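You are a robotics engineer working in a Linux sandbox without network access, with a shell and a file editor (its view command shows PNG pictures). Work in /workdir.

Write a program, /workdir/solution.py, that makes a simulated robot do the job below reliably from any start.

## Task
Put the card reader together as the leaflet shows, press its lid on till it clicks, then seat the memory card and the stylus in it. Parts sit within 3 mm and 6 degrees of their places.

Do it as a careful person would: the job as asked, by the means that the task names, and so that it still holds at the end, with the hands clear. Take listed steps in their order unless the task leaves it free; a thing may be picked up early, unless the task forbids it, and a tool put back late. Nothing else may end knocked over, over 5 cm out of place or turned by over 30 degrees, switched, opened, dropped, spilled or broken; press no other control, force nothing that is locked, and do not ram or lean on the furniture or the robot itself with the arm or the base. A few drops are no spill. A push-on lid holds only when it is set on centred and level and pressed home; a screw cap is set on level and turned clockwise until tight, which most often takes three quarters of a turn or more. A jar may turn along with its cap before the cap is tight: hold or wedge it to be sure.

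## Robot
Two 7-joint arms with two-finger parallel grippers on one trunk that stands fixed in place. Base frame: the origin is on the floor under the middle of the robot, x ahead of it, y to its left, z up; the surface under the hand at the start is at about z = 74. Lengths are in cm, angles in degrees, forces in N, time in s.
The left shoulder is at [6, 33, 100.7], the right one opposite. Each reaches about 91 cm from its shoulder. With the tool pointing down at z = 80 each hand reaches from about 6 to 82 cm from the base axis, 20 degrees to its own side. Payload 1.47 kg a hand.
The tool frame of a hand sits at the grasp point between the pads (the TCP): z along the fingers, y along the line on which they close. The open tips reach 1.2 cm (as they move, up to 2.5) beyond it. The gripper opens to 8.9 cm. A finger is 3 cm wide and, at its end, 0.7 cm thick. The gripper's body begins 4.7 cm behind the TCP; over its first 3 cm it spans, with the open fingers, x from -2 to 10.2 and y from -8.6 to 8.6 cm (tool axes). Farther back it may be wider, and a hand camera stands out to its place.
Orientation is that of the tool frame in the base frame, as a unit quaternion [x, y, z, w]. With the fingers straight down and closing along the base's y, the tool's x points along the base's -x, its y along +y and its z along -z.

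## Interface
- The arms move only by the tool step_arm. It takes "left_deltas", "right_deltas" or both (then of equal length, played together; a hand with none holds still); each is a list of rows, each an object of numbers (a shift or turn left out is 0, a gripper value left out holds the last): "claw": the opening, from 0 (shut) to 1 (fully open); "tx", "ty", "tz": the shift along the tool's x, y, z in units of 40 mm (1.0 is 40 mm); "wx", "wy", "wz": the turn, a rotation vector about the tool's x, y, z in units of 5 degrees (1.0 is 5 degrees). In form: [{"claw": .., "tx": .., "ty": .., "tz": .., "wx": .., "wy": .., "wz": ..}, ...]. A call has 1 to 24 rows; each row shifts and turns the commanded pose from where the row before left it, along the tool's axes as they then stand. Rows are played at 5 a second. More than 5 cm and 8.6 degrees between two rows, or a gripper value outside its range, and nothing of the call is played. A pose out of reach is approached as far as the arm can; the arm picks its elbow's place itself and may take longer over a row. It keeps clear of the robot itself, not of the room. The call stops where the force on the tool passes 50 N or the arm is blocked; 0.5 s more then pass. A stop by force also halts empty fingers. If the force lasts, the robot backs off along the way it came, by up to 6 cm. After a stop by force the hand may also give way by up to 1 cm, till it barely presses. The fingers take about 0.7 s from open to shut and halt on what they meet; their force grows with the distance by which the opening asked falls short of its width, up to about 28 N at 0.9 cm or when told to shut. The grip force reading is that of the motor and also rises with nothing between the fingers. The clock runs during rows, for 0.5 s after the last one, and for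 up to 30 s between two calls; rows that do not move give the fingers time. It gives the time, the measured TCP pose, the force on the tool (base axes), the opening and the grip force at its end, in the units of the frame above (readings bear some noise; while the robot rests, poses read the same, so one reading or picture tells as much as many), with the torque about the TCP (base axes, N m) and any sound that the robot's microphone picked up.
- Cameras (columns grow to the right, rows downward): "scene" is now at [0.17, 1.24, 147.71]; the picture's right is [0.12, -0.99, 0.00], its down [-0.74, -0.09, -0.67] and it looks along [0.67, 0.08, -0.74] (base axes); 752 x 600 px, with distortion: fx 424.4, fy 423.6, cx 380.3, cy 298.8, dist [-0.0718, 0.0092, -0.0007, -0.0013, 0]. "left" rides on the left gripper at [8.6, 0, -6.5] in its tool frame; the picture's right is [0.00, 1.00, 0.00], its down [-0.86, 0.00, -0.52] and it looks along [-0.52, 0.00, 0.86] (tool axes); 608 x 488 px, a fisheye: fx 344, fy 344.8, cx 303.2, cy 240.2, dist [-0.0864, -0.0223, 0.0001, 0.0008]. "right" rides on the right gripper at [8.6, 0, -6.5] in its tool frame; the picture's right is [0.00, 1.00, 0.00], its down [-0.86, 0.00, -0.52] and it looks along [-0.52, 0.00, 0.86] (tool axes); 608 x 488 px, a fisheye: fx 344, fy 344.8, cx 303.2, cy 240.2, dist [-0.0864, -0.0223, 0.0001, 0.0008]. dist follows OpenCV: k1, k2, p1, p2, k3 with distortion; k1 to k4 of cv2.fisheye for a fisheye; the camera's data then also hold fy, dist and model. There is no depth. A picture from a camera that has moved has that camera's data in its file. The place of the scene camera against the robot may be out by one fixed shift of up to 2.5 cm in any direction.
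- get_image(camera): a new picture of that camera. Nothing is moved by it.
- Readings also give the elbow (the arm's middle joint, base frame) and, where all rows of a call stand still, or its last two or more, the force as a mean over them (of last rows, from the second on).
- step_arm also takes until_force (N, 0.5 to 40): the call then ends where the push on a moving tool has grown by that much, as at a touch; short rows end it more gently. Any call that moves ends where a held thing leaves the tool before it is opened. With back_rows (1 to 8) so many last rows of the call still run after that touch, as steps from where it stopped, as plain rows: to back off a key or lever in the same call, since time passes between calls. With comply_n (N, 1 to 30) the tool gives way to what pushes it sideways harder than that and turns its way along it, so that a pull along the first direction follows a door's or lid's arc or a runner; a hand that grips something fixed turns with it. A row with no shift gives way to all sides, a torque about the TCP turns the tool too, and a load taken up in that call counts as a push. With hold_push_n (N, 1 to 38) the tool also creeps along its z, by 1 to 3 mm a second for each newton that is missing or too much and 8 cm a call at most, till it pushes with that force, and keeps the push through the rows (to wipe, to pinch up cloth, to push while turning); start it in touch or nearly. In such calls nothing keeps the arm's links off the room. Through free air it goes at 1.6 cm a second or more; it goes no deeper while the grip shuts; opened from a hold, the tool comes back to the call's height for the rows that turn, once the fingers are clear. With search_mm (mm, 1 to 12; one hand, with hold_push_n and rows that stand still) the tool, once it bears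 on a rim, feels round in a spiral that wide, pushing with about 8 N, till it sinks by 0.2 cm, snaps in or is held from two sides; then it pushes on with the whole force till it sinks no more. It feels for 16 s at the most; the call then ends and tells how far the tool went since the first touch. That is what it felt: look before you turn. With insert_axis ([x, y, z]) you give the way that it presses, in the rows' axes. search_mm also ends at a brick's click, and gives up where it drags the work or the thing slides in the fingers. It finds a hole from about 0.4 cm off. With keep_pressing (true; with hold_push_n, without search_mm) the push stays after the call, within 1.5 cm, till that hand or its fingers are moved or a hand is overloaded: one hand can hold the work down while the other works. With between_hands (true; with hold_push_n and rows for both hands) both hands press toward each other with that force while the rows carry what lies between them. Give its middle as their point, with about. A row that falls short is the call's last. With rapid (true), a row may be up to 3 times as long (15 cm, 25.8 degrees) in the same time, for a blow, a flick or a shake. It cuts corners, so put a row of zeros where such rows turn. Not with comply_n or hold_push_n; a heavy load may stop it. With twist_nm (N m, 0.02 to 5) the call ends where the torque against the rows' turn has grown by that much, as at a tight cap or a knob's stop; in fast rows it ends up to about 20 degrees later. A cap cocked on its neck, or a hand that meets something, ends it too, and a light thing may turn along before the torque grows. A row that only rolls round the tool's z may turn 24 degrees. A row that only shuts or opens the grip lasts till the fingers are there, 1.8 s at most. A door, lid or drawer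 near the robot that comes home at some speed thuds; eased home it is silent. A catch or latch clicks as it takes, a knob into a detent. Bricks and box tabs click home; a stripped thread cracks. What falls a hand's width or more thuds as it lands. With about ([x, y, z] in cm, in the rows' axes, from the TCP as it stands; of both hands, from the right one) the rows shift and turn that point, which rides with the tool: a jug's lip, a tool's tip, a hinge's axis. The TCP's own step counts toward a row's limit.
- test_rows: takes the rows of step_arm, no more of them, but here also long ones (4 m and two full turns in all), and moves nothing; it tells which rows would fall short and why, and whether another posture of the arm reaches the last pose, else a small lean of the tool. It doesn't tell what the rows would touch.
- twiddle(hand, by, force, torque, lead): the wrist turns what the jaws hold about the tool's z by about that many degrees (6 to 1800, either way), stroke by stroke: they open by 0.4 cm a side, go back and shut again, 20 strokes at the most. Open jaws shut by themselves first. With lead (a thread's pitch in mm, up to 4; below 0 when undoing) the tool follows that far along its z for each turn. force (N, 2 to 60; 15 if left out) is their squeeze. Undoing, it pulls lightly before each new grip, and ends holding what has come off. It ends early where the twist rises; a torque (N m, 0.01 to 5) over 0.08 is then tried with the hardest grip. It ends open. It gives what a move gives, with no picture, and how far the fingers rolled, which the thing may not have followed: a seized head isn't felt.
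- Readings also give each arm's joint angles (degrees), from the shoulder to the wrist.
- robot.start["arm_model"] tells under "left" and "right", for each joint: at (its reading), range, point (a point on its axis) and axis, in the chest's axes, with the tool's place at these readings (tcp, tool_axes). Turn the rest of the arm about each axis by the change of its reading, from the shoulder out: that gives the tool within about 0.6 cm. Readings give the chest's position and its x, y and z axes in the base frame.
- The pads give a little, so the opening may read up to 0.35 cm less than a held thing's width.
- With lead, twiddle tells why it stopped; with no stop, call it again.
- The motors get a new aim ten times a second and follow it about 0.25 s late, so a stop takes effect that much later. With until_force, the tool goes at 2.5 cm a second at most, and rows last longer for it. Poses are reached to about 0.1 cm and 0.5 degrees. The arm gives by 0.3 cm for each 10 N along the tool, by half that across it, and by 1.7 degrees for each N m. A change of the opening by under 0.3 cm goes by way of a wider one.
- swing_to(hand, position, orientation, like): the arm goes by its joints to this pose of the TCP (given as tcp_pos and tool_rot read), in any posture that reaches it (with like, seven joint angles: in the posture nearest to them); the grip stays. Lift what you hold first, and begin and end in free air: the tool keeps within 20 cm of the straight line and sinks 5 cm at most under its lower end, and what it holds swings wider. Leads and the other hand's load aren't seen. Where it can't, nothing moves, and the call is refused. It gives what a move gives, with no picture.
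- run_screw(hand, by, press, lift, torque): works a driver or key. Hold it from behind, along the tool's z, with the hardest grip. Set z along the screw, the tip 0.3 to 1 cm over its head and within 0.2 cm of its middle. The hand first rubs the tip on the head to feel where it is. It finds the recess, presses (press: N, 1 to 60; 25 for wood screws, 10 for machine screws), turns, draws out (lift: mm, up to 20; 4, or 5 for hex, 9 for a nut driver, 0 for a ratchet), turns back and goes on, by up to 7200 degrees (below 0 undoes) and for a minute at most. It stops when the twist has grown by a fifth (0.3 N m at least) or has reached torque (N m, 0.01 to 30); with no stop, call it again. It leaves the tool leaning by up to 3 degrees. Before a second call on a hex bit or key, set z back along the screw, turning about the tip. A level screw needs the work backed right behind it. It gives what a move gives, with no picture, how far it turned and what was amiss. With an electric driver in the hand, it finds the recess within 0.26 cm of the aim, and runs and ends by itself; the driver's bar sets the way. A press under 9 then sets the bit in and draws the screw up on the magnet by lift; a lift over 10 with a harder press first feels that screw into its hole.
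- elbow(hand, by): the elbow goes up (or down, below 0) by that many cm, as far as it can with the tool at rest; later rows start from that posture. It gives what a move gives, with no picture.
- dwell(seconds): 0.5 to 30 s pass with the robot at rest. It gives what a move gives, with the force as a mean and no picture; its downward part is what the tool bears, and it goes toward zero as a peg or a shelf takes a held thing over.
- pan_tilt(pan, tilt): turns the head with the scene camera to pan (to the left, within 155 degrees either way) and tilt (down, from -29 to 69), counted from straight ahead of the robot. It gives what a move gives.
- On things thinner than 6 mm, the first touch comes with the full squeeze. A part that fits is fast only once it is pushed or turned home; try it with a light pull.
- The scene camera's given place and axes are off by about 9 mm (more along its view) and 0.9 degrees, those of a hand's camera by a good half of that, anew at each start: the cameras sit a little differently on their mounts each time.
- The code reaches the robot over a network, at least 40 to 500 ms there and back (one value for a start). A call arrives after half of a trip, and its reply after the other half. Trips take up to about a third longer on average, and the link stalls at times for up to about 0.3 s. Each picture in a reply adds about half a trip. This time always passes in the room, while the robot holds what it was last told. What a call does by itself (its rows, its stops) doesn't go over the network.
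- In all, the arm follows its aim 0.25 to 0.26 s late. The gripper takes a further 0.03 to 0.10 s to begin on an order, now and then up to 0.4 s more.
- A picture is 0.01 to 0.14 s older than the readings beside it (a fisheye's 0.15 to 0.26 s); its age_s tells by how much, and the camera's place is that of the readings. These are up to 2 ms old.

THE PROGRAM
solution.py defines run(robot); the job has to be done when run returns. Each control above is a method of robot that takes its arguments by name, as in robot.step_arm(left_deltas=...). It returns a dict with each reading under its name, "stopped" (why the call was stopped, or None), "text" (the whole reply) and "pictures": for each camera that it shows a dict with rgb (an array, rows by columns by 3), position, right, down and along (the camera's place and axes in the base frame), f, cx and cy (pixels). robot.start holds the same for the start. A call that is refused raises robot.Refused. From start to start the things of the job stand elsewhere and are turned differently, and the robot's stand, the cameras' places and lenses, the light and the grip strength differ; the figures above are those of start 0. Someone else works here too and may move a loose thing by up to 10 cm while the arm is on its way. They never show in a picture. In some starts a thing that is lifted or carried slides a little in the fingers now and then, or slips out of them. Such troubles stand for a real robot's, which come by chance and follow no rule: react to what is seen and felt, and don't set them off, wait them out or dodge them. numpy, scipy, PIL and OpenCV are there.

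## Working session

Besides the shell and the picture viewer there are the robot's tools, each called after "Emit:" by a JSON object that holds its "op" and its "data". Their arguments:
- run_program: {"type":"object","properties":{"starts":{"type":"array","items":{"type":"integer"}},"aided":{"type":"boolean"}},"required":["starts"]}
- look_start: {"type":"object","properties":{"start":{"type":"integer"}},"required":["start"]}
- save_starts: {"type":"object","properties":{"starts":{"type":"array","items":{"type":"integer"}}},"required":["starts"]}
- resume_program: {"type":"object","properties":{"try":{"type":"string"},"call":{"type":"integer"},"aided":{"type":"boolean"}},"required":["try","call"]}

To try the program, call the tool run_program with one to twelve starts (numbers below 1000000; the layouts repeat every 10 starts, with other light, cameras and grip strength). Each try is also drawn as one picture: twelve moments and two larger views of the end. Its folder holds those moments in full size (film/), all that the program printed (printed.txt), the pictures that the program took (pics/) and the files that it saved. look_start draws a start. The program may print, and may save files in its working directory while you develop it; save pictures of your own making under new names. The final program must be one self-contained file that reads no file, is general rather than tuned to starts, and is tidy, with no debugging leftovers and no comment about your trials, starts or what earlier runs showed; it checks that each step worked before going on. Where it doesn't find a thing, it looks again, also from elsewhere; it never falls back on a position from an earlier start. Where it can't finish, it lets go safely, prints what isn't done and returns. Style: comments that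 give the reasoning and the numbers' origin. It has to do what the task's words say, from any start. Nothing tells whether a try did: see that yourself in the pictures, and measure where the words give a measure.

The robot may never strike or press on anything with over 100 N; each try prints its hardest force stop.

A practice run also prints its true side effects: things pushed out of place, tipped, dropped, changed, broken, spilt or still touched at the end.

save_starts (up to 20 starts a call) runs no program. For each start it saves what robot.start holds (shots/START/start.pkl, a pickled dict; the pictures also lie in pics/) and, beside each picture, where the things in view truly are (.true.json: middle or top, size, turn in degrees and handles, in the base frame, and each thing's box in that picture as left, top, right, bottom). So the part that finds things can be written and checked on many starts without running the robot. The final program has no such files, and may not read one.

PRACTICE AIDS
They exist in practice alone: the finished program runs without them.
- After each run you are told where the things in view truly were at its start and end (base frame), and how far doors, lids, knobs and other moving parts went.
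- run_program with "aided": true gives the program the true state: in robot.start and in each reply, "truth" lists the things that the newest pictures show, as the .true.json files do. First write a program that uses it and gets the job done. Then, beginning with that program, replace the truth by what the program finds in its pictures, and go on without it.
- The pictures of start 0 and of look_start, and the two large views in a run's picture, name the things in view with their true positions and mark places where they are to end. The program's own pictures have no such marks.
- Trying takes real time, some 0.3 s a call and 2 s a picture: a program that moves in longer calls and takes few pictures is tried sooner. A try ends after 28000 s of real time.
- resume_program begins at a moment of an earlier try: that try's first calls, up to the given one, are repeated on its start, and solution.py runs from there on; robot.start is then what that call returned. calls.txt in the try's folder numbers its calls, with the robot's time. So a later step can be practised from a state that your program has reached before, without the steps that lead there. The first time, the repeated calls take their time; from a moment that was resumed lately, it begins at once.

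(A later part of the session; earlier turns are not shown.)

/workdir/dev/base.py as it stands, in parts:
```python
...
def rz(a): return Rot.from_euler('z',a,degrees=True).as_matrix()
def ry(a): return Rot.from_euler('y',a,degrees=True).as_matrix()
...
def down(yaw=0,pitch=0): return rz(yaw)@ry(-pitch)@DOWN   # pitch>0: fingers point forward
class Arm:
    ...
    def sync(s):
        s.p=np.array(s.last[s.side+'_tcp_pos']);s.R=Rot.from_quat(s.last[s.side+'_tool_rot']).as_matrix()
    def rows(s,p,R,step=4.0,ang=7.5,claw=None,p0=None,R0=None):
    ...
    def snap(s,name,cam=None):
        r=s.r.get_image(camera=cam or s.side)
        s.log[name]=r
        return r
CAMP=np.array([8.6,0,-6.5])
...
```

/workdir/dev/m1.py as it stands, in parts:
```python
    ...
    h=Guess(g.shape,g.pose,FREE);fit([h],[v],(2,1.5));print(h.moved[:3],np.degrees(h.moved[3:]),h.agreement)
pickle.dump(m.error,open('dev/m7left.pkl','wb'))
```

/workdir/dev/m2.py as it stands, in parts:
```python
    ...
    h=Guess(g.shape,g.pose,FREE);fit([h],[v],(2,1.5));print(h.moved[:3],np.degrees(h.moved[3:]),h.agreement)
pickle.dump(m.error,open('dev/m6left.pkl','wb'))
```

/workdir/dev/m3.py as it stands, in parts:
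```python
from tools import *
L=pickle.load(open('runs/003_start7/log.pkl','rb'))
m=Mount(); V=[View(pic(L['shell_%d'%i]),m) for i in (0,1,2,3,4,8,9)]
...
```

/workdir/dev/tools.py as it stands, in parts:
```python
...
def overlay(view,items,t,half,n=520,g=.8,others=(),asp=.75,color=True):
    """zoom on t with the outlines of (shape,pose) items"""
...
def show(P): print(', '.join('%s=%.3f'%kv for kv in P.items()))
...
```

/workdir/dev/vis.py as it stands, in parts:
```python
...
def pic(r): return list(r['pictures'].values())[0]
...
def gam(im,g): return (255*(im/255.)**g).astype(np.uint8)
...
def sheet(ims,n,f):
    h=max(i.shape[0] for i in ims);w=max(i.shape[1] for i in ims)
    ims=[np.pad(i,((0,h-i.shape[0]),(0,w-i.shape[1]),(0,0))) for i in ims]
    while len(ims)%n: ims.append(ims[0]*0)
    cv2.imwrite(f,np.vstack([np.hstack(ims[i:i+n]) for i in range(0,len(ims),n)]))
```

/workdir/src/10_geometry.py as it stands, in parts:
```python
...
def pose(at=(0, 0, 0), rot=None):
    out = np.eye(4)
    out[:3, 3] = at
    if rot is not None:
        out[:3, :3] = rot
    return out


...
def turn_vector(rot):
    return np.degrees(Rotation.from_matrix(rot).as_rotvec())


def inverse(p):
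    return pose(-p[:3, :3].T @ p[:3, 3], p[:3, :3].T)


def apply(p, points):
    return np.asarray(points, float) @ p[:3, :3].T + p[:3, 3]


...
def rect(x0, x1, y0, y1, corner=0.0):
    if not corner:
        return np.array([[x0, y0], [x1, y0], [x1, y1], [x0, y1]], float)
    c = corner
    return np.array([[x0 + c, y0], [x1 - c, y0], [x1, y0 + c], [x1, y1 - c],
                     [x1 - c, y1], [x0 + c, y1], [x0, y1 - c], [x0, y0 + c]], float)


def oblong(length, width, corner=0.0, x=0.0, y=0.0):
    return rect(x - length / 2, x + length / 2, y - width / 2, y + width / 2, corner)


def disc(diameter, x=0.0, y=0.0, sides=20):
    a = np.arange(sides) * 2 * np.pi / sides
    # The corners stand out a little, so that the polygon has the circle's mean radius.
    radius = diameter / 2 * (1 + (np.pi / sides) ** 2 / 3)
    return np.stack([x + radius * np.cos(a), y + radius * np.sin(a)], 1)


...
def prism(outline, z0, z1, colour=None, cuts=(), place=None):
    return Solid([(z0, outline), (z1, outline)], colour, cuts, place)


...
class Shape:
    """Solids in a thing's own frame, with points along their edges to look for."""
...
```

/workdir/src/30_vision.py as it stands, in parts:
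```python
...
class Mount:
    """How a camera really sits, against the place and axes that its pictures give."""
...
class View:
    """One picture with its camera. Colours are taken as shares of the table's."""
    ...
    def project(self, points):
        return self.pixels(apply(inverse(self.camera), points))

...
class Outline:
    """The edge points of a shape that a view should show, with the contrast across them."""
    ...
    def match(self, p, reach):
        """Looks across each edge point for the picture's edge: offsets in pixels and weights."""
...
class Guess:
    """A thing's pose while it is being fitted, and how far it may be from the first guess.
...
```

View /workdir/v/a.png

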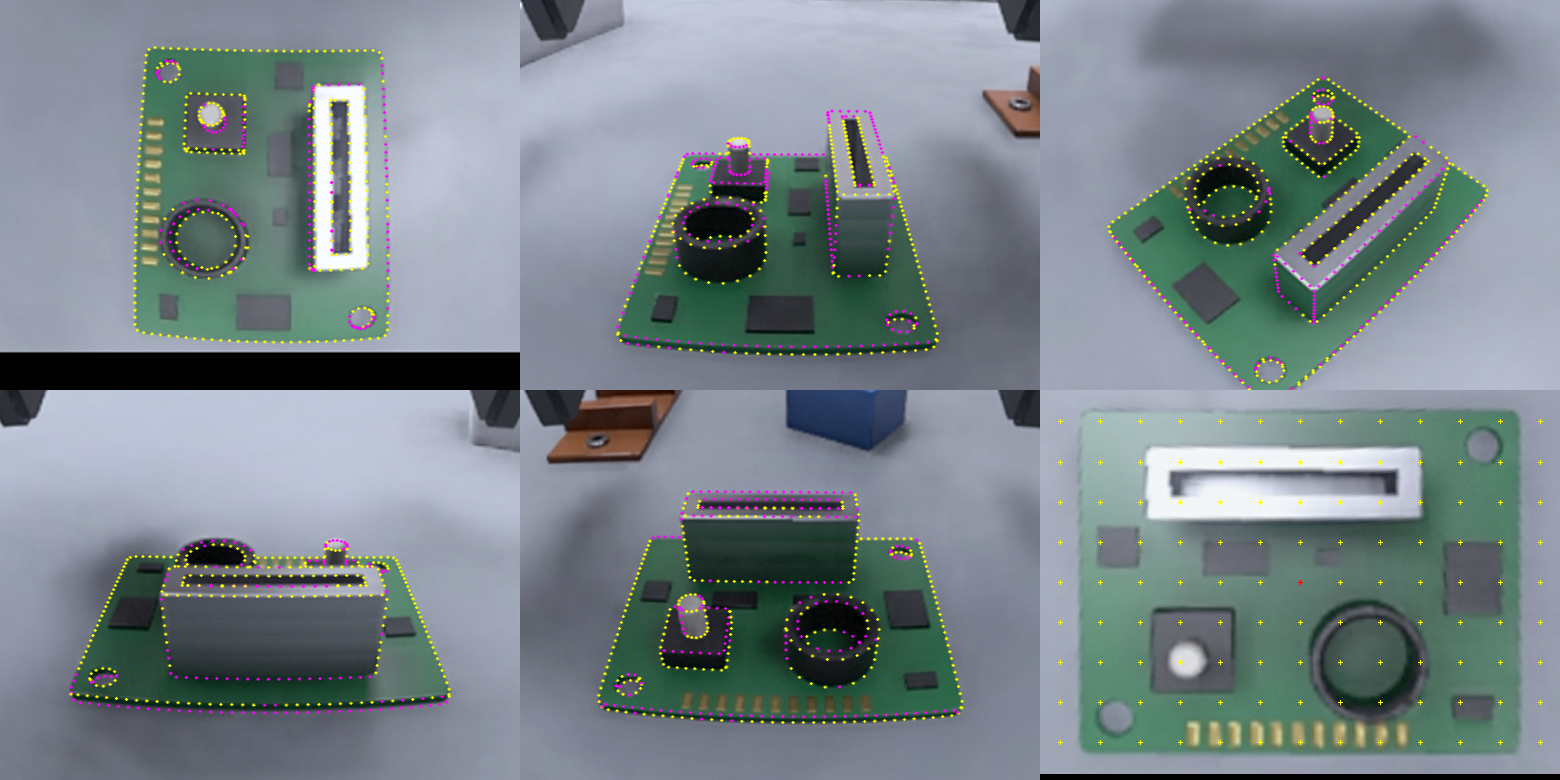

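View /workdir/v/b.png

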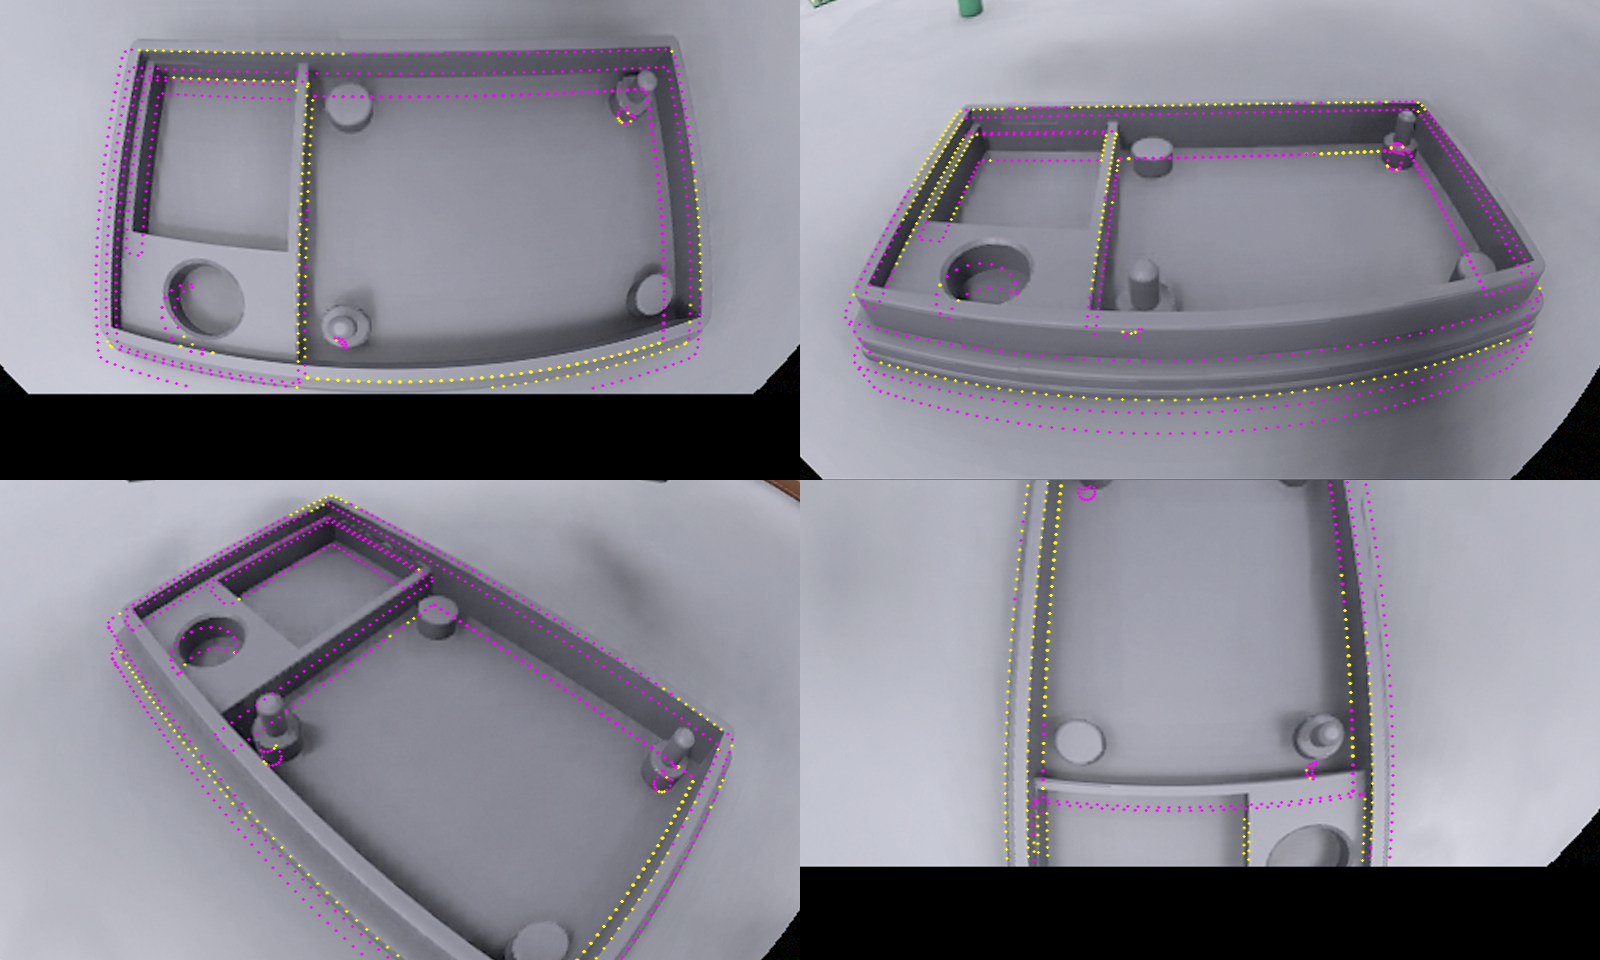

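```bash
cd /workdir; cat > dev/m4.py <<'EOF'
from tools import *
L=pickle.load(open('runs/004_start6/log.pkl','rb'))
ims=[]
for n in ('lfing1','lfing0.6','lfing0.12','rfing0'):
    print(n,L[n]['w'])
    im=gam(pic(L[n])['rgb'][250:,40:568,::-1],.5); ims.append(cv2.resize(im,None,fx=1.6,fy=1.6,interpolation=cv2.INTER_CUBIC))
sheet(ims,2,'v/a.png')
for s in range(20):
    d=pickle.load(open(f'shots/{s}/start.pkl','rb'))
    for c in ('left','right'):
        v=View(d['pictures'][c],Mount()); T=pose(d[c+'_tcp_pos'],Rotation.from_quat(d[c+'_tool_rot']).as_matrix())
        X=inverse(T)@v.given
        if s<6 or s>17: print(s,c,X[:3,3],turn_vector((ry(-31.1)@rz(90)).T@X[:3,:3]),v.focal,v.middle,v.dist,d[c+'_grip_width'])
EOF
python3 dev/m4.py
```

```text
lfing1 8.88
lfing0.6 5.27
lfing0.12 1.05
rfing0 0.0
0 left [ 8.55  0.01 -6.43] [-0.018  0.086 -0.025] [344.  344.8] [303.2 240.2] [-0.086 -0.022  0.     0.001] 8.89
0 right [ 8.59  0.02 -6.53] [-0.     0.103 -0.036] [344.  344.8] [303.2 240.2] [-0.086 -0.022  0.     0.001] 8.88
1 left [ 8.71   0.077 -6.45 ] [-0.018  0.051  0.077] [344.  344.8] [303.2 240.2] [-0.086 -0.022  0.     0.001] 8.9
1 right [ 8.68  0.   -6.55] [ 0.01   0.108 -0.023] [344.  344.8] [303.2 240.2] [-0.086 -0.022  0.     0.001] 8.9
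2 left [ 8.7    0.097 -6.41 ] [-0.052  0.033  0.136] [344.  344.8] [303.2 240.2] [-0.086 -0.022  0.     0.001] 8.85
2 right [ 8.69   0.027 -6.53 ] [-0.069  0.029  0.111] [344.  344.8] [303.2 240.2] [-0.086 -0.022  0.     0.001] 8.89
3 left [ 8.55  0.05 -6.41] [0.044 0.018 0.021] [344.  344.8] [303.2 240.2] [-0.086 -0.022  0.     0.001] 8.88
3 right [ 8.63  0.   -6.54] [ 0.023  0.01  -0.001] [344.  344.8] [303.2 240.2] [-0.086 -0.022  0.     0.001] 8.88
4 left [ 8.72  0.01 -6.44] [ 0.015  0.102 -0.012] [344.  344.8] [303.2 240.2] [-0.086 -0.022  0.     0.001] 8.88
4 right [ 8.657 -0.03  -6.517] [0.043 0.073 0.002] [344.  344.8] [303.2 240.2] [-0.086 -0.022  0.     0.001] 8.88
5 left [ 8.57  0.08 -6.43] [-0.049 -0.029 -0.027] [344.  344.8] [303.2 240.2] [-0.086 -0.022  0.     0.001] 8.88
5 right [ 8.92  0.02 -6.34] [-0.018 -0.066 -0.007] [344.  344.8] [303.2 240.2] [-0.086 -0.022  0.     0.001] 8.89
18 left [ 8.71  0.03 -6.44] [ 0.023  0.047 -0.058] [344.  344.8] [303.2 240.2] [-0.086 -0.022  0.     0.001] 8.87
18 right [ 8.637  0.01  -6.557] [ 0.097  0.041 -0.044] [344.  344.8] [303.2 240.2] [-0.086 -0.022  0.     0.001] 8.87
19 left [ 8.57 -0.01 -6.43] [-0.026  0.06  -0.081] [344.  344.8] [303.2 240.2] [-0.086 -0.022  0.     0.001] 8.87
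19 right [ 8.62  0.03 -6.53] [-0.031  0.047 -0.079] [344.  344.8] [303.2 240.2] [-0.086 -0.022  0.     0.001] 8.86
```

View /workdir/v/a.png

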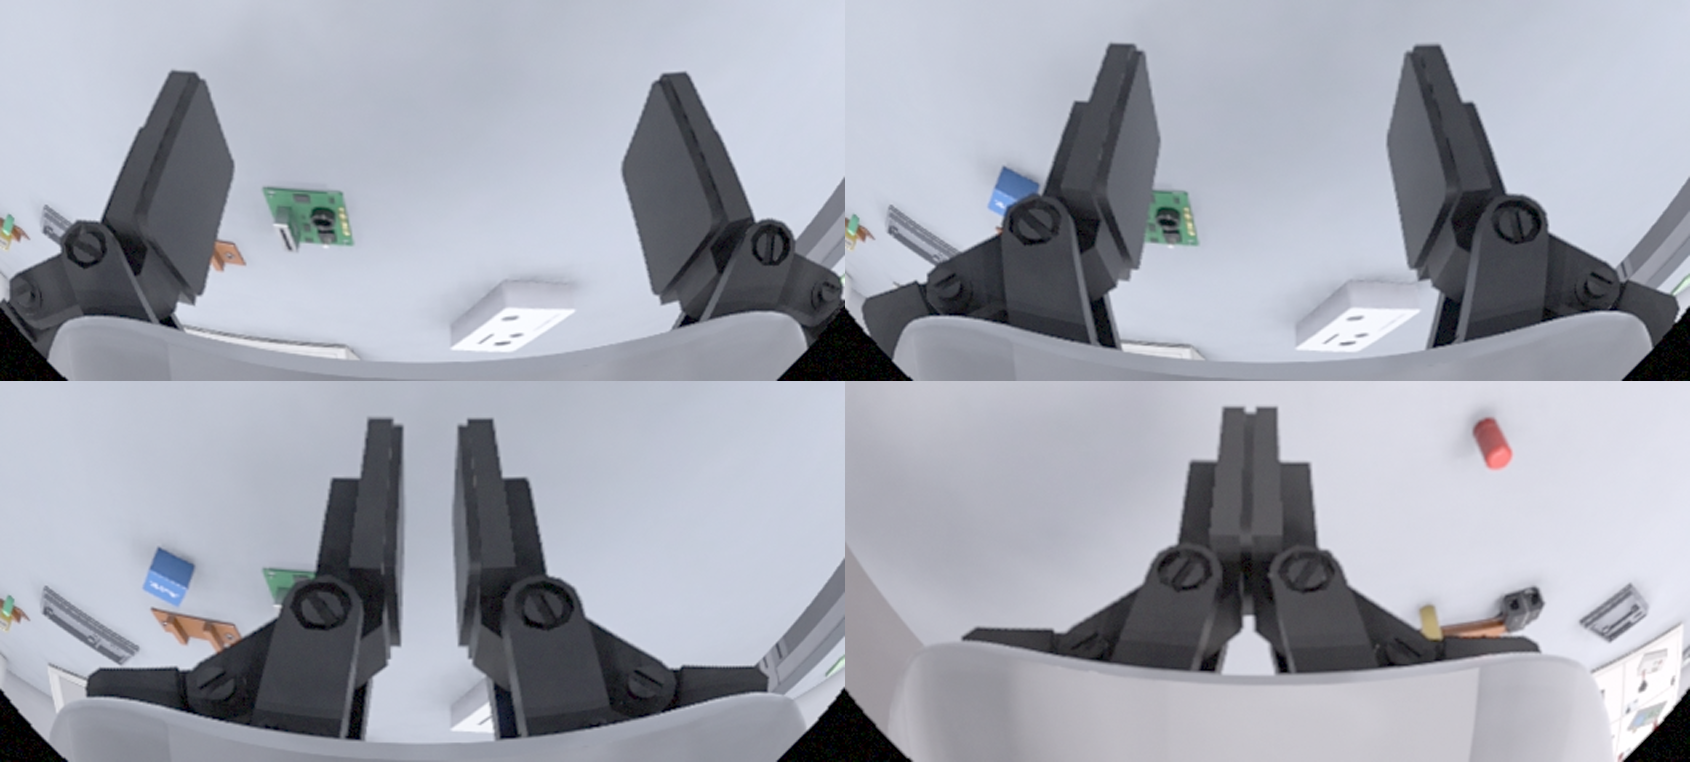

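```bash
cd /workdir; python3 - <<'EOF'
s=open('dev/base.py').read()
s=s.replace("        s.log[name]=r\n","        r['reading']={k:v for k,v in s.last.items() if k not in('pictures','text')}\n        s.log[name]=r\n")
open('dev/base.py','w').write(s)
EOF
cat > dev/e4.py <<'EOF'
def run(robot):
    log={'start':robot.start}
    R=Arm(robot,'right',log);L=Arm(robot,'left',log)
    def both(pl,Rl,pr,Rr):
        a=L.rows(pl,Rl);b=R.rows(pr,Rr);n=max(len(a),len(b))+1
        r=robot.step_arm(left_deltas=a+[{}]*(n-len(a)),right_deltas=b+[{}]*(n-len(b)))
        L.last=R.last=r;L.sync();R.sync()
        print(L.p,R.p,r['stopped'])
    both([35,42,100],down(0),[35,-42,100],down(0))
    L.snap('scene','scene')
    for i,(x,yl,yr,yaw,pitch) in enumerate([(48,34,-4,0,-12),(48,12,-26,0,-12),(64,14,-24,25,0),(64,34,-6,25,0)]):
        both([x,yl,93],down(yaw,pitch),[x,yr,93],down(-yaw,pitch))
        L.snap('left%d'%i);R.snap('right%d'%i)
    pickle.dump(log,open('log.pkl','wb'))
EOF
cat dev/base.py dev/e4.py > solution.py
```

```text
(no output)
```

Emit:
{"op": "run_program", "data": {"starts": [0,1,2,3,4,5,6,7,8,9], "aided": true}}

```text
start 0: the program ran to its end; ended at 13 s after 14 calls; force stops 0; side effects: none; picture: runs/005_start0/film.png
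truly, at the start (base frame, cm): reader shell middle [67.7, -1.1, 74.6], turned -98.0 degrees; circuit board middle [58.3, -1.9, 74.8], turned -156.0 degrees; battery pack middle [53.8, 14.2, 74.9], turned -7.0 degrees; brass sleeve middle [49.3, -4.8, 75.4], turned -64.0 degrees; red button middle [52.3, -0.2, 75.1], turned 164.0 degrees; light pipe middle [68.4, -18.6, 75.2], turned -106.0 degrees; memory card middle [72.0, -13.5, 76.0], turned -90.0 degrees; reader stylus tool middle [68.7, -2.4, 75.6], turned -13.0 degrees; reader lid middle [72.2, 12.4, 75.2], turned -98.0 degrees
truly, at the end (base frame, cm): reader shell middle [67.7, -1.1, 74.6], turned -98.0 degrees; circuit board middle [58.3, -1.9, 74.8], turned -156.0 degrees; battery pack middle [53.8, 14.2, 74.9], turned -7.0 degrees; brass sleeve middle [49.3, -4.8, 75.4], turned -64.0 degrees; red button middle [52.3, -0.2, 75.1], turned 164.0 degrees; light pipe middle [68.4, -18.6, 75.2], turned -106.0 degrees; memory card middle [72.0, -13.5, 76.0], turned -90.0 degrees; reader stylus tool middle [68.7, -2.4, 75.6], turned -13.0 degrees; reader lid middle [72.2, 12.4, 75.2], turned -98.0 degrees; leaflet middle [90.4, 2.4, 87.3], turned -82.0 degrees; calculator middle [99.5, 47.0, 75.0], turned -100.0 degrees
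[ 35.04  41.84 100.13] [ 35.03 -42.   100.1 ] None
[48.04 34.   92.98] [48.2  -4.15 92.76] None
[48.05 12.12 92.82] [ 47.85 -26.05  92.88] None
[63.98 13.8  93.18] [ 63.95 -23.88  93.07] None
[63.88 34.26 92.89] [64.26 -6.   93.06] None

start 1: the program ran to its end; ended at 14 s after 14 calls; force stops 0; side effects: none; picture: runs/005_start1/film.png
truly, at the start (base frame, cm): reader shell middle [64.0, 7.6, 74.6], turned -64.0 degrees; circuit board middle [54.6, 16.2, 74.8], turned 1.0 degrees; battery pack middle [43.7, 9.7, 74.9], turned -60.0 degrees; brass sleeve middle [53.3, -8.4, 75.4], turned 59.0 degrees; red button middle [58.0, -3.2, 75.1], turned 32.0 degrees; light pipe middle [58.1, -11.6, 75.2], turned 44.0 degrees; memory card middle [72.0, -3.5, 76.0], turned -90.0 degrees; reader stylus tool middle [65.6, 4.8, 76.2], turned -54.0 degrees; reader lid middle [73.9, 42.8, 75.2], turned -3.0 degrees
truly, at the end (base frame, cm): reader shell middle [64.0, 7.6, 74.6], turned -64.0 degrees; circuit board middle [54.6, 16.2, 74.8], turned 1.0 degrees; battery pack middle [43.7, 9.7, 74.9], turned -60.0 degrees; brass sleeve middle [53.3, -8.4, 75.4], turned 59.0 degrees; red button middle [58.0, -3.2, 75.1], turned 32.0 degrees; light pipe middle [58.1, -11.6, 75.2], turned 44.0 degrees; memory card middle [72.0, -3.5, 76.0], turned -90.0 degrees; reader stylus tool middle [65.6, 4.8, 76.2], turned -54.0 degrees; reader lid middle [73.9, 42.8, 75.2], turned -3.0 degrees; leaflet middle [86.2, 2.1, 87.3], turned -84.0 degrees
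[ 34.99  41.97 100.03] [ 34.87 -41.96 100.02] None
[47.99 34.02 93.05] [48.06 -4.16 92.88] None
[48.08 11.98 92.97] [ 47.97 -25.92  92.93] None
[63.86 13.99 92.99] [ 64.05 -24.1   93.  ] None
[63.94 34.17 93.03] [64.08 -5.94 93.17] None

start 2: the program ran to its end; ended at 14 s after 14 calls; force stops 0; side effects: none; picture: runs/005_start2/film.png
truly, at the start (base frame, cm): reader shell middle [69.6, 9.3, 74.6], turned -122.0 degrees; circuit board middle [78.3, 29.5, 74.8], turned 130.0 degrees; battery pack middle [60.6, 19.9, 74.9], turned 30.0 degrees; brass sleeve middle [78.5, 1.0, 75.4], turned -132.0 degrees; red button middle [59.5, -17.0, 75.1], turned -2.0 degrees; light pipe middle [63.9, -18.0, 75.2], turned -172.0 degrees; memory card middle [77.0, -8.5, 76.0], turned -90.0 degrees; reader stylus tool middle [70.3, 7.5, 75.7], turned -140.0 degrees; reader lid middle [60.9, -2.8, 75.2], turned 171.0 degrees
truly, at the end (base frame, cm): reader shell middle [69.6, 9.3, 74.6], turned -122.0 degrees; circuit board middle [78.3, 29.5, 74.8], turned 130.0 degrees; battery pack middle [60.6, 19.9, 74.9], turned 30.0 degrees; brass sleeve middle [78.5, 1.0, 75.4], turned -132.0 degrees; red button middle [59.5, -17.0, 75.1], turned -2.0 degrees; light pipe middle [63.9, -18.0, 75.2], turned -172.0 degrees; memory card middle [77.0, -8.5, 76.0], turned -90.0 degrees; reader stylus tool middle [70.3, 7.5, 75.7], turned -140.0 degrees; reader lid middle [60.9, -2.8, 75.2], turned 171.0 degrees; leaflet middle [95.0, 4.7, 87.3], turned -91.0 degrees
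[ 34.99  42.05 100.14] [ 34.85 -42.08 100.02] None
[48.13 33.96 92.9 ] [48.05 -3.91 92.98] None
[48.04 11.9  93.04] [ 48.11 -26.19  93.  ] None
[63.91 14.13 92.92] [ 64.   -23.79  92.9 ] None
[63.89 33.57 92.98] [64.19 -6.18 93.09] None

start 3: the program ran to its end; ended at 13 s after 14 calls; force stops 0; side effects: none; picture: runs/005_start3/film.png
truly, at the start (base frame, cm): reader shell middle [48.8, -14.1, 74.6], turned 12.0 degrees; circuit board middle [59.1, 26.1, 75.4], turned 32.0 degrees; battery pack middle [60.0, 14.1, 74.9], turned -91.0 degrees; brass sleeve middle [59.3, 18.9, 75.4], turned 140.0 degrees; red button middle [42.9, 5.6, 75.1], turned 164.0 degrees; light pipe middle [56.5, -1.5, 75.2], turned 48.0 degrees; memory card middle [67.0, 1.5, 76.0], turned -90.0 degrees; reader stylus tool middle [67.1, -5.4, 77.4], turned -13.0 degrees; reader lid middle [58.6, 6.5, 75.2], turned 174.0 degrees
truly, at the end (base frame, cm): reader shell middle [48.8, -14.1, 74.6], turned 12.0 degrees; circuit board middle [59.1, 26.1, 75.4], turned 32.0 degrees; battery pack middle [60.0, 14.1, 74.9], turned -91.0 degrees; brass sleeve middle [59.3, 18.9, 75.4], turned 140.0 degrees; red button middle [42.9, 5.6, 75.1], turned 164.0 degrees; light pipe middle [56.5, -1.5, 75.2], turned 48.0 degrees; memory card middle [67.0, 1.5, 76.0], turned -90.0 degrees; reader stylus tool middle [67.1, -5.4, 77.4], turned -13.0 degrees; reader lid middle [58.6, 6.5, 75.2], turned 174.0 degrees; leaflet middle [79.2, 18.9, 87.3], turned -89.0 degrees; mug middle [97.5, -33.0, 78.7], turned -60.0 degrees
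[35.03 41.82 99.92] [ 35.13 -41.9   99.92] None
[48.15 34.24 93.23] [48.01 -4.12 92.89] None
[47.79 11.84 92.79] [ 47.95 -25.98  93.18] None
[63.84 14.11 93.07] [ 63.95 -24.05  93.11] None
[63.83 34.06 92.86] [64.02 -5.86 92.9 ] None

start 4: the program ran to its end; ended at 15 s after 14 calls; force stops 0; side effects: none; picture: runs/005_start4/film.png
truly, at the start (base frame, cm): reader shell middle [66.1, 1.3, 74.6], turned -96.0 degrees; circuit board middle [70.9, 2.2, 75.5], turned -60.0 degrees; battery pack middle [64.7, 22.2, 74.9], turned 90.0 degrees; brass sleeve middle [74.4, 9.9, 75.4], turned -158.0 degrees; red button middle [67.9, -28.2, 75.1], turned 169.0 degrees; light pipe middle [76.7, 3.8, 75.2], turned 111.0 degrees; memory card middle [72.0, -13.5, 76.0], turned -90.0 degrees; reader stylus tool middle [62.8, 1.8, 75.4], turned -137.0 degrees; reader lid middle [52.9, 10.8, 75.2], turned -141.0 degrees
truly, at the end (base frame, cm): reader shell middle [66.1, 1.3, 74.6], turned -96.0 degrees; circuit board middle [70.9, 2.2, 75.5], turned -60.0 degrees; battery pack middle [64.7, 22.2, 74.9], turned 90.0 degrees; brass sleeve middle [74.4, 9.9, 75.4], turned -158.0 degrees; red button middle [67.9, -28.2, 75.1], turned 169.0 degrees; light pipe middle [76.7, 3.8, 75.2], turned 111.0 degrees; memory card middle [72.0, -13.5, 76.0], turned -90.0 degrees; reader stylus tool middle [62.8, 1.8, 75.4], turned -137.0 degrees; reader lid middle [52.9, 10.8, 75.2], turned -141.0 degrees; leaflet middle [90.4, -12.2, 87.3], turned -93.0 degrees; calculator middle [99.5, 47.0, 75.0], turned -100.0 degrees
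[34.95 42.08 99.88] [ 35.2  -42.05 100.1 ] None
[47.93 33.85 93.08] [47.67 -3.82 92.81] None
[47.93 11.93 93.39] [ 48.27 -26.32  92.99] None
[64.02 14.17 92.9 ] [ 63.79 -23.89  93.29] None
[63.75 34.   92.74] [63.9  -6.01 93.15] None

start 5: the program ran to its end; ended at 19 s after 14 calls; force stops 0; side effects: none; picture: runs/005_start5/film.png
truly, at the start (base frame, cm): reader shell middle [64.7, -14.4, 74.6], turned -86.0 degrees; circuit board middle [73.7, -11.8, 74.8], turned -93.0 degrees; battery pack middle [55.5, 20.1, 74.9], turned -46.0 degrees; brass sleeve middle [74.1, -24.6, 75.4], turned -142.0 degrees; red button middle [49.3, -16.6, 75.1], turned 54.0 degrees; light pipe middle [71.3, -4.5, 75.2], turned -160.0 degrees; memory card middle [72.0, -23.5, 76.0], turned -90.0 degrees; reader stylus tool middle [63.7, -18.6, 75.5], turned 146.0 degrees; reader lid middle [69.5, 4.7, 75.2], turned 106.0 degrees
truly, at the end (base frame, cm): reader shell middle [64.7, -14.4, 74.6], turned -86.0 degrees; circuit board middle [73.7, -11.8, 74.8], turned -93.0 degrees; battery pack middle [55.5, 20.1, 74.9], turned -46.0 degrees; brass sleeve middle [74.1, -24.6, 75.4], turned -142.0 degrees; red button middle [49.3, -16.6, 75.1], turned 54.0 degrees; light pipe middle [71.3, -4.5, 75.2], turned -160.0 degrees; memory card middle [72.0, -23.5, 76.0], turned -90.0 degrees; reader stylus tool middle [63.7, -18.6, 75.5], turned 146.0 degrees; reader lid middle [69.5, 4.7, 75.2], turned 106.0 degrees; leaflet middle [92.9, -18.6, 87.3], turned -98.0 degrees; calculator middle [99.5, 37.0, 75.0], turned -100.0 degrees
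[34.85 41.9  99.98] [ 34.8  -41.99  99.8 ] None
[47.9  33.92 92.67] [48.15 -4.07 93.29] None
[48.23 12.24 93.45] [ 48.04 -25.92  93.24] None
[64.17 13.85 93.33] [ 64.1  -23.98  92.47] None
[63.93 34.27 92.68] [63.81 -6.19 93.12] None

start 6: the program ran to its end; ended at 17 s after 14 calls; force stops 0; side effects: none; picture: runs/005_start6/film.png
truly, at the start (base frame, cm): reader shell middle [62.9, -3.3, 74.6], turned 49.0 degrees; circuit board middle [52.0, 18.8, 74.8], turned -179.0 degrees; battery pack middle [50.4, 10.8, 74.9], turned 57.0 degrees; brass sleeve middle [55.1, -24.6, 75.4], turned 76.0 degrees; red button middle [40.6, -25.0, 75.1], turned 152.0 degrees; light pipe middle [64.1, -15.5, 75.2], turned -133.0 degrees; memory card middle [67.0, -18.5, 76.0], turned -90.0 degrees; reader stylus tool middle [57.9, -17.4, 75.0], turned -81.0 degrees; reader lid middle [65.1, 31.4, 75.2], turned 161.0 degrees
truly, at the end (base frame, cm): reader shell middle [62.9, -3.3, 74.6], turned 49.0 degrees; circuit board middle [52.0, 18.8, 74.8], turned -179.0 degrees; battery pack middle [50.4, 10.8, 74.9], turned 57.0 degrees; brass sleeve middle [55.1, -24.6, 75.4], turned 76.0 degrees; red button middle [40.6, -25.0, 75.1], turned 152.0 degrees; light pipe middle [64.1, -15.5, 75.2], turned -133.0 degrees; memory card middle [67.0, -18.5, 76.0], turned -90.0 degrees; reader stylus tool middle [57.9, -17.4, 75.0], turned -81.0 degrees; reader lid middle [65.1, 31.4, 75.2], turned 161.0 degrees; leaflet middle [87.9, -0.8, 87.3], turned -80.0 degrees; calculator middle [94.5, 42.0, 75.0], turned -100.0 degrees
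[ 34.88  41.88 100.02] [ 34.93 -42.06  99.93] None
[48.03 33.99 93.07] [48.09 -3.86 92.97] None
[48.08 11.98 92.85] [ 48.   -26.12  92.86] None
[64.32 14.09 93.15] [ 63.91 -24.1   93.02] None
[63.93 33.92 92.91] [64.09 -6.02 92.98] None

start 7: the program ran to its end; ended at 17 s after 14 calls; force stops 0; side effects: none; picture: runs/005_start7/film.png
truly, at the start (base frame, cm): reader shell middle [44.7, -11.9, 74.6], turned 78.0 degrees; circuit board middle [70.4, 5.5, 74.8], turned -146.0 degrees; battery pack middle [58.3, 6.6, 74.9], turned 120.0 degrees; brass sleeve middle [67.4, -4.6, 75.4], turned 93.0 degrees; red button middle [72.7, 11.3, 75.1], turned 18.0 degrees; light pipe middle [58.7, -6.4, 75.2], turned 32.0 degrees; memory card middle [72.0, -13.5, 76.0], turned -90.0 degrees; reader stylus tool middle [85.6, -24.5, 75.0], turned 28.0 degrees; reader lid middle [50.9, 16.5, 75.2], turned -72.0 degrees
truly, at the end (base frame, cm): reader shell middle [44.7, -11.9, 74.6], turned 78.0 degrees; circuit board middle [70.4, 5.5, 74.8], turned -146.0 degrees; battery pack middle [58.3, 6.6, 74.9], turned 120.0 degrees; brass sleeve middle [67.4, -4.6, 75.4], turned 93.0 degrees; red button middle [72.7, 11.3, 75.1], turned 18.0 degrees; light pipe middle [58.7, -6.4, 75.2], turned 32.0 degrees; memory card middle [72.0, -13.5, 76.0], turned -90.0 degrees; reader stylus tool middle [85.6, -24.5, 75.0], turned 28.0 degrees; reader lid middle [50.9, 16.5, 75.2], turned -72.0 degrees; leaflet middle [93.2, -1.8, 87.3], turned -83.0 degrees; calculator middle [99.5, 47.0, 75.0], turned -100.0 degrees
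[34.86 42.09 99.83] [ 35.01 -42.21  99.75] None
[48.16 33.85 93.18] [47.99 -3.71 93.06] None
[47.81 12.29 92.94] [ 48.14 -26.09  93.33] None
[64.42 13.63 93.04] [ 63.93 -23.95  92.55] None
[63.86 34.14 93.21] [63.76 -5.96 93.22] None

start 8: the program ran to its end; ended at 20 s after 14 calls; force stops 0; side effects: none; picture: runs/005_start8/film.png
truly, at the start (base frame, cm): reader shell middle [49.7, -14.2, 74.6], turned -75.0 degrees; circuit board middle [63.6, 11.0, 74.8], turned -134.0 degrees; battery pack middle [74.7, 23.2, 74.9], turned 40.0 degrees; brass sleeve middle [64.3, 1.3, 75.4], turned -179.0 degrees; red button middle [57.7, 5.5, 75.1], turned 123.0 degrees; light pipe middle [73.8, -12.6, 74.5], turned -170.0 degrees; memory card middle [72.2, -8.5, 76.0], turned -90.0 degrees; reader stylus tool middle [66.9, -14.4, 75.0], turned -166.0 degrees; reader lid middle [50.9, 13.6, 75.2], turned 60.0 degrees
truly, at the end (base frame, cm): reader shell middle [49.7, -14.2, 74.6], turned -75.0 degrees; circuit board middle [63.6, 11.0, 74.8], turned -134.0 degrees; battery pack middle [74.7, 23.2, 74.9], turned 40.0 degrees; brass sleeve middle [64.3, 1.3, 75.4], turned -179.0 degrees; red button middle [57.7, 5.5, 75.1], turned 123.0 degrees; light pipe middle [73.8, -12.6, 74.5], turned -170.0 degrees; memory card middle [72.2, -8.5, 76.0], turned -90.0 degrees; reader stylus tool middle [66.9, -14.4, 75.0], turned -166.0 degrees; reader lid middle [50.9, 13.6, 75.2], turned 60.0 degrees; leaflet middle [93.1, -2.5, 87.3], turned -78.0 degrees; calculator middle [99.5, 52.0, 75.0], turned -100.0 degrees
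[ 34.98  41.68 100.39] [ 34.81 -41.98 100.1 ] None
[48.2  34.24 92.77] [48.26 -3.98 92.8 ] None
[47.96 12.22 92.68] [ 48.09 -26.39  93.  ] None
[63.69 13.89 92.86] [ 63.92 -23.66  93.19] None
[64.09 33.86 93.05] [64.23 -5.96 92.87] None

start 9: the program ran to its end; ended at 14 s after 14 calls; force stops 0; side effects: none; picture: runs/005_start9/film.png
truly, at the start (base frame, cm): reader shell middle [61.6, 1.5, 74.6], turned -84.0 degrees; circuit board middle [49.5, 5.6, 74.8], turned 16.0 degrees; battery pack middle [46.9, 22.1, 74.9], turned 150.0 degrees; brass sleeve middle [64.2, -13.4, 75.4], turned 127.0 degrees; red button middle [63.0, -19.9, 75.1], turned -43.0 degrees; light pipe middle [67.4, 4.2, 75.2], turned -33.0 degrees; memory card middle [67.0, -8.5, 76.0], turned -90.0 degrees; reader stylus tool middle [59.8, 2.3, 76.3], turned -130.0 degrees; reader lid middle [63.1, 13.3, 75.2], turned -14.0 degrees
truly, at the end (base frame, cm): reader shell middle [61.6, 1.5, 74.6], turned -84.0 degrees; circuit board middle [49.5, 5.6, 74.8], turned 16.0 degrees; battery pack middle [46.9, 22.1, 74.9], turned 150.0 degrees; brass sleeve middle [64.2, -13.4, 75.4], turned 127.0 degrees; red button middle [63.0, -19.9, 75.1], turned -43.0 degrees; light pipe middle [67.4, 4.2, 75.2], turned -33.0 degrees; memory card middle [67.0, -8.5, 76.0], turned -90.0 degrees; reader stylus tool middle [59.8, 2.3, 76.3], turned -130.0 degrees; reader lid middle [63.1, 13.3, 75.2], turned -14.0 degrees; leaflet middle [87.0, 11.4, 87.3], turned -70.0 degrees; calculator middle [94.5, 52.0, 75.0], turned -100.0 degrees
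[ 35.02  42.21 100.  ] [ 35.17 -42.15 100.01] None
[48.04 33.63 93.  ] [47.88 -3.78 92.91] None
[48.23 12.3  93.07] [ 47.99 -26.02  93.37] None
[63.85 14.12 93.03] [ 64.1  -24.03  92.89] None
[63.64 33.79 92.8 ] [64.19 -6.01 93.02] None
```

```bash
cd /workdir; ls runs
```

```text
002_start0
003_start7
004_start6
005_start0
005_start1
005_start2
005_start3
005_start4
005_start5
005_start6
005_start7
005_start8
005_start9
```

```bash
cd /workdir; cat > dev/m5.py <<'EOF'
from tools import *
ims=[]
for s in range(10):
    L=pickle.load(open(f'runs/005_start{s}/log.pkl','rb'))
    for c in ('left','right'):
        X=[]
        for r in [dict(pictures={c:L['start']['pictures'][c]},reading=L['start'])]+[L[c+str(i)] for i in range(4)]:
            d=r['reading'];v=View(pic(r),Mount()); T=pose(d[c+'_tcp_pos'],Rotation.from_quat(d[c+'_tool_rot']).as_matrix())
            X.append((inverse(T)@v.given)[:3,3]-[8.6,0,-6.5])
        if s in(0,2,5): print(s,c,*np.round(X,2))
    if s in (3,4,8,9):
        v=View(pic(L['right3' if s!=3 else 'right0']),Mount())
        ims.append(cv2.resize(gam(v.rgb[::-1,::-1,::-1],.8)[0:440,60:560],None,fx=1.4,fy=1.4))
sheet(ims,2,'v/a.png')
EOF
python3 dev/m5.py
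```

```text
0 left [-0.05  0.01  0.07] [-0.05 -0.02  0.08] [-0.02 -0.01  0.08] [-0.03 -0.04  0.08] [-0.04 -0.03  0.08]
0 right [-0.01  0.02 -0.03] [ 0.04  0.02 -0.02] [ 0.02  0.05 -0.01] [ 0.04  0.02 -0.  ] [ 0.   -0.   -0.02]
2 left [0.1  0.1  0.09] [0.08 0.09 0.11] [0.07 0.11 0.1 ] [0.08 0.07 0.07] [0.02 0.08 0.13]
2 right [ 0.09  0.03 -0.03] [ 0.13 -0.04 -0.01] [ 0.09  0.11 -0.04] [ 0.1  -0.07 -0.03] [ 0.09 -0.06 -0.04]
5 left [-0.03  0.08  0.07] [-0.05  0.05  0.07] [-0.08  0.04  0.07] [-0.03  0.07  0.04] [-0.04  0.05  0.08]
5 right [0.32 0.02 0.16] [0.36 0.01 0.18] [0.36 0.09 0.16] [0.36 0.08 0.14] [ 0.31 -0.02  0.13]
```

View /workdir/v/a.png

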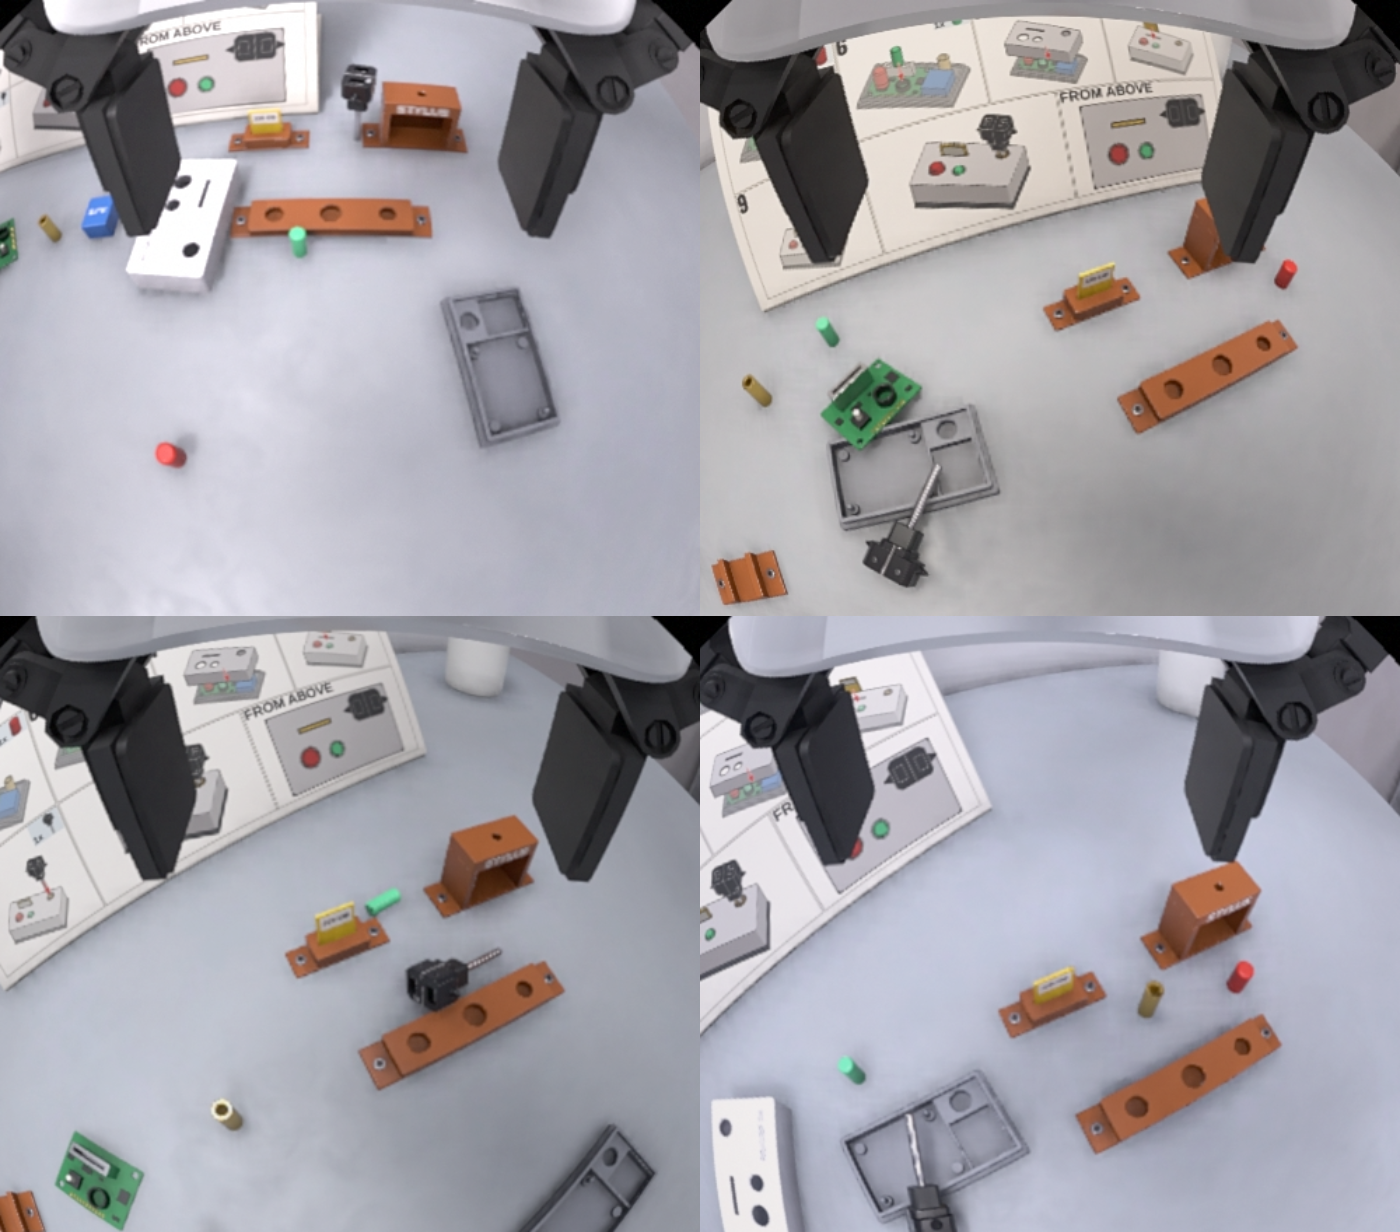

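```bash
cd /workdir; cat >> dev/tools.py <<'EOF'
def nominal(s,c):
    d=pickle.load(open(f'/workdir/shots/{s}/start.pkl','rb'))
    v=View(d['pictures'][c],Mount()); T=pose(d[c+'_tcp_pos'],Rotation.from_quat(d[c+'_tool_rot']).as_matrix())
    return pose((inverse(T)@v.given)[:3,3],ry(-31.05)@rz(90))
EOF
cat > dev/m6.py <<'EOF'
from tools import *
L=pickle.load(open('runs/004_start6/log.pkl','rb'))
m=Mount(); m.error=pickle.load(open('dev/m6left.pkl','rb'))
N=nominal(6,'left')
names=['lfing%g'%c for c in (1,.6,.3,.12,0)]
V=[View(pic(L[n]),m) for n in names]; W=[8.88,8.88*.6-.05,8.88*.3-.03,1.05,0]
W=[L[n]['w'] for n in names];print(W)
K=(.1,.1,.1)
def box(x0,x1,y0,y1,z0,z1): return prism(rect(x0,x1,min(y0,y1),max(y0,y1)),z0,z1,K)
def fingers(w,x=0,y=0,top=2.54,link=5.5,y0=.9,pw=1.5,pl=3.7,p0=.2,p1=.7,qw=1.4,q0=.1,ql=3.6,q1=0.0,rw=.7,r0=.9,r1=1.3,bz=4.3,by=1.0,bd=1.4,bx=1.7):
    t=top-link+np.sqrt(link**2-(w/2-y0)**2);h=w/2;out=[]
    for s in(-1,1):
        out+=[box(x-pw,x+pw,y+s*(h+p0),y+s*(h+p1),t-pl,t),
          prism(oblong(ql-q0,2*qw,.2),0,p0-q1,K,place=pose([x,y+s*(h+(q1 if s>0 else p0)),t-(q0+ql)/2],np.array([[0,1,0],[0,0,1],[1,0,0.]]))),
          box(x-rw,x+rw,y+s*(h+p1),y+s*(h+r1),t-4.5,t-r0),prism(disc(bd,0,0,16),-bx,bx,K,place=pose([x,y+s*(h+by),t-bz],ry(90)))]
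    return Shape(out)
P={k:v for k,v in zip(fingers.__code__.co_varnames[1:],fingers.__defaults__)}
# refine with one shape per view
def edges(sh): return np.concatenate([q.edges for s in sh.solids for q in [s]+s.cuts])
free=[k for k in P if k not in('link',)];P0=dict(P)
for reach in (8,8,6,4,4,3,2,2,2):
    H=np.eye(len(free))/.1**2;b=np.array([P0[k]-P[k] for k in free])/.1**2
    for v,w in zip(V,W):
        p=v.given@inverse(N);sh=fingers(w,**P);E0=edges(sh);dE=[(edges(fingers(w,**{**P,k:P[k]+1e-3}))-E0)/1e-3 for k in free]
        o=Outline(v,sh,p,most=5000);off,wt=o.match(p,reach);wt=wt/(1+(off/(.35*reach))**2)
        e=sh.edge[o.index];s=sh.share[o.index][:,None];uv=v.project(apply(p,o.points))
        J=np.stack([((v.project(apply(p,o.points+1e-3*(d[e,0]*(1-s)+d[e,1]*s)))-uv)*o.across).sum(1)/1e-3 for d in dE],1)
        H+=J.T@(J*wt[:,None]);b+=J.T@(wt*off)
    for k,x in zip(free,np.linalg.solve(H,b)): P[k]=float(P[k]+x)
show(P)
sheet([overlay(V[i],[(fingers(W[i],**P),V[i].given@inverse(N))],apply(V[i].given@inverse(N),[0,0,-.5]),7,800,.5,asp=.4) for i in (0,1,3,4)],2,'v/a.png')
for v,w in zip(V,W):
    p=v.given@inverse(N);g=Guess(fingers(w,**P),p,FREE);fit([g],[v],(3,2,1.5));X=inverse(p)@g.pose;print(X[:3,3],turn_vector(X[:3,:3]),g.agreement,np.sqrt(np.diag(g.spread)))
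L=pickle.load(open('runs/003_start7/log.pkl','rb'));m=Mount(); m.error=pickle.load(open('dev/m7left.pkl','rb'));N=nominal(7,'left')
for i in (0,3,5):
    v=View(pic(L['lid_%d'%i]),m);p=v.given@inverse(N);g=Guess(fingers(8.88,**P),p,FREE);fit([g],[v],(6,3,2,1.5));X=inverse(p)@g.pose;print(X[:3,3],turn_vector(X[:3,:3]),g.agreement)
EOF
python3 dev/m6.py
```

```text
[8.88, 5.27, 2.68, 1.05, 0.01]
x=0.013, y=0.076, top=2.318, link=5.500, y0=0.898, pw=1.519, pl=3.545, p0=0.159, p1=0.739, qw=1.477, q0=-0.042, ql=3.680, q1=0.022, rw=0.753, r0=0.959, r1=1.420, bz=3.929, by=1.012, bd=1.627, bx=1.506
[ 0.01  -0.007 -0.003] [-0.126  0.563 -0.234] 0.6440406268415917 [0.017 0.031 0.017 0.006 0.014 0.008]
[ 0.001 -0.003 -0.008] [-0.014  0.307 -0.15 ] 0.6202782151976697 [0.026 0.017 0.023 0.006 0.02  0.007]
[-0.023 -0.003  0.027] [-0.037 -0.025 -0.115] 0.6949519537472043 [0.038 0.01  0.03  0.006 0.03  0.006]
[ 0.01  -0.006  0.014] [-0.334 -1.067 -0.383] 0.538311446257921 [0.049 0.01  0.042 0.016 0.032 0.019]
[-0.009 -0.037  0.005] [ 0.71  -0.575  0.29 ] 0.152803945529459 [0.137 0.029 0.093 0.019 0.074 0.026]
[-0.058 -0.031 -0.033] [-0.096  0.805 -0.212] 0.6337097969214543
[-0.061 -0.033 -0.032] [-0.099  0.562 -0.207] 0.6229902947704564
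[-0.06  -0.029 -0.033] [-0.058  0.614 -0.168] 0.5947198509639041
```

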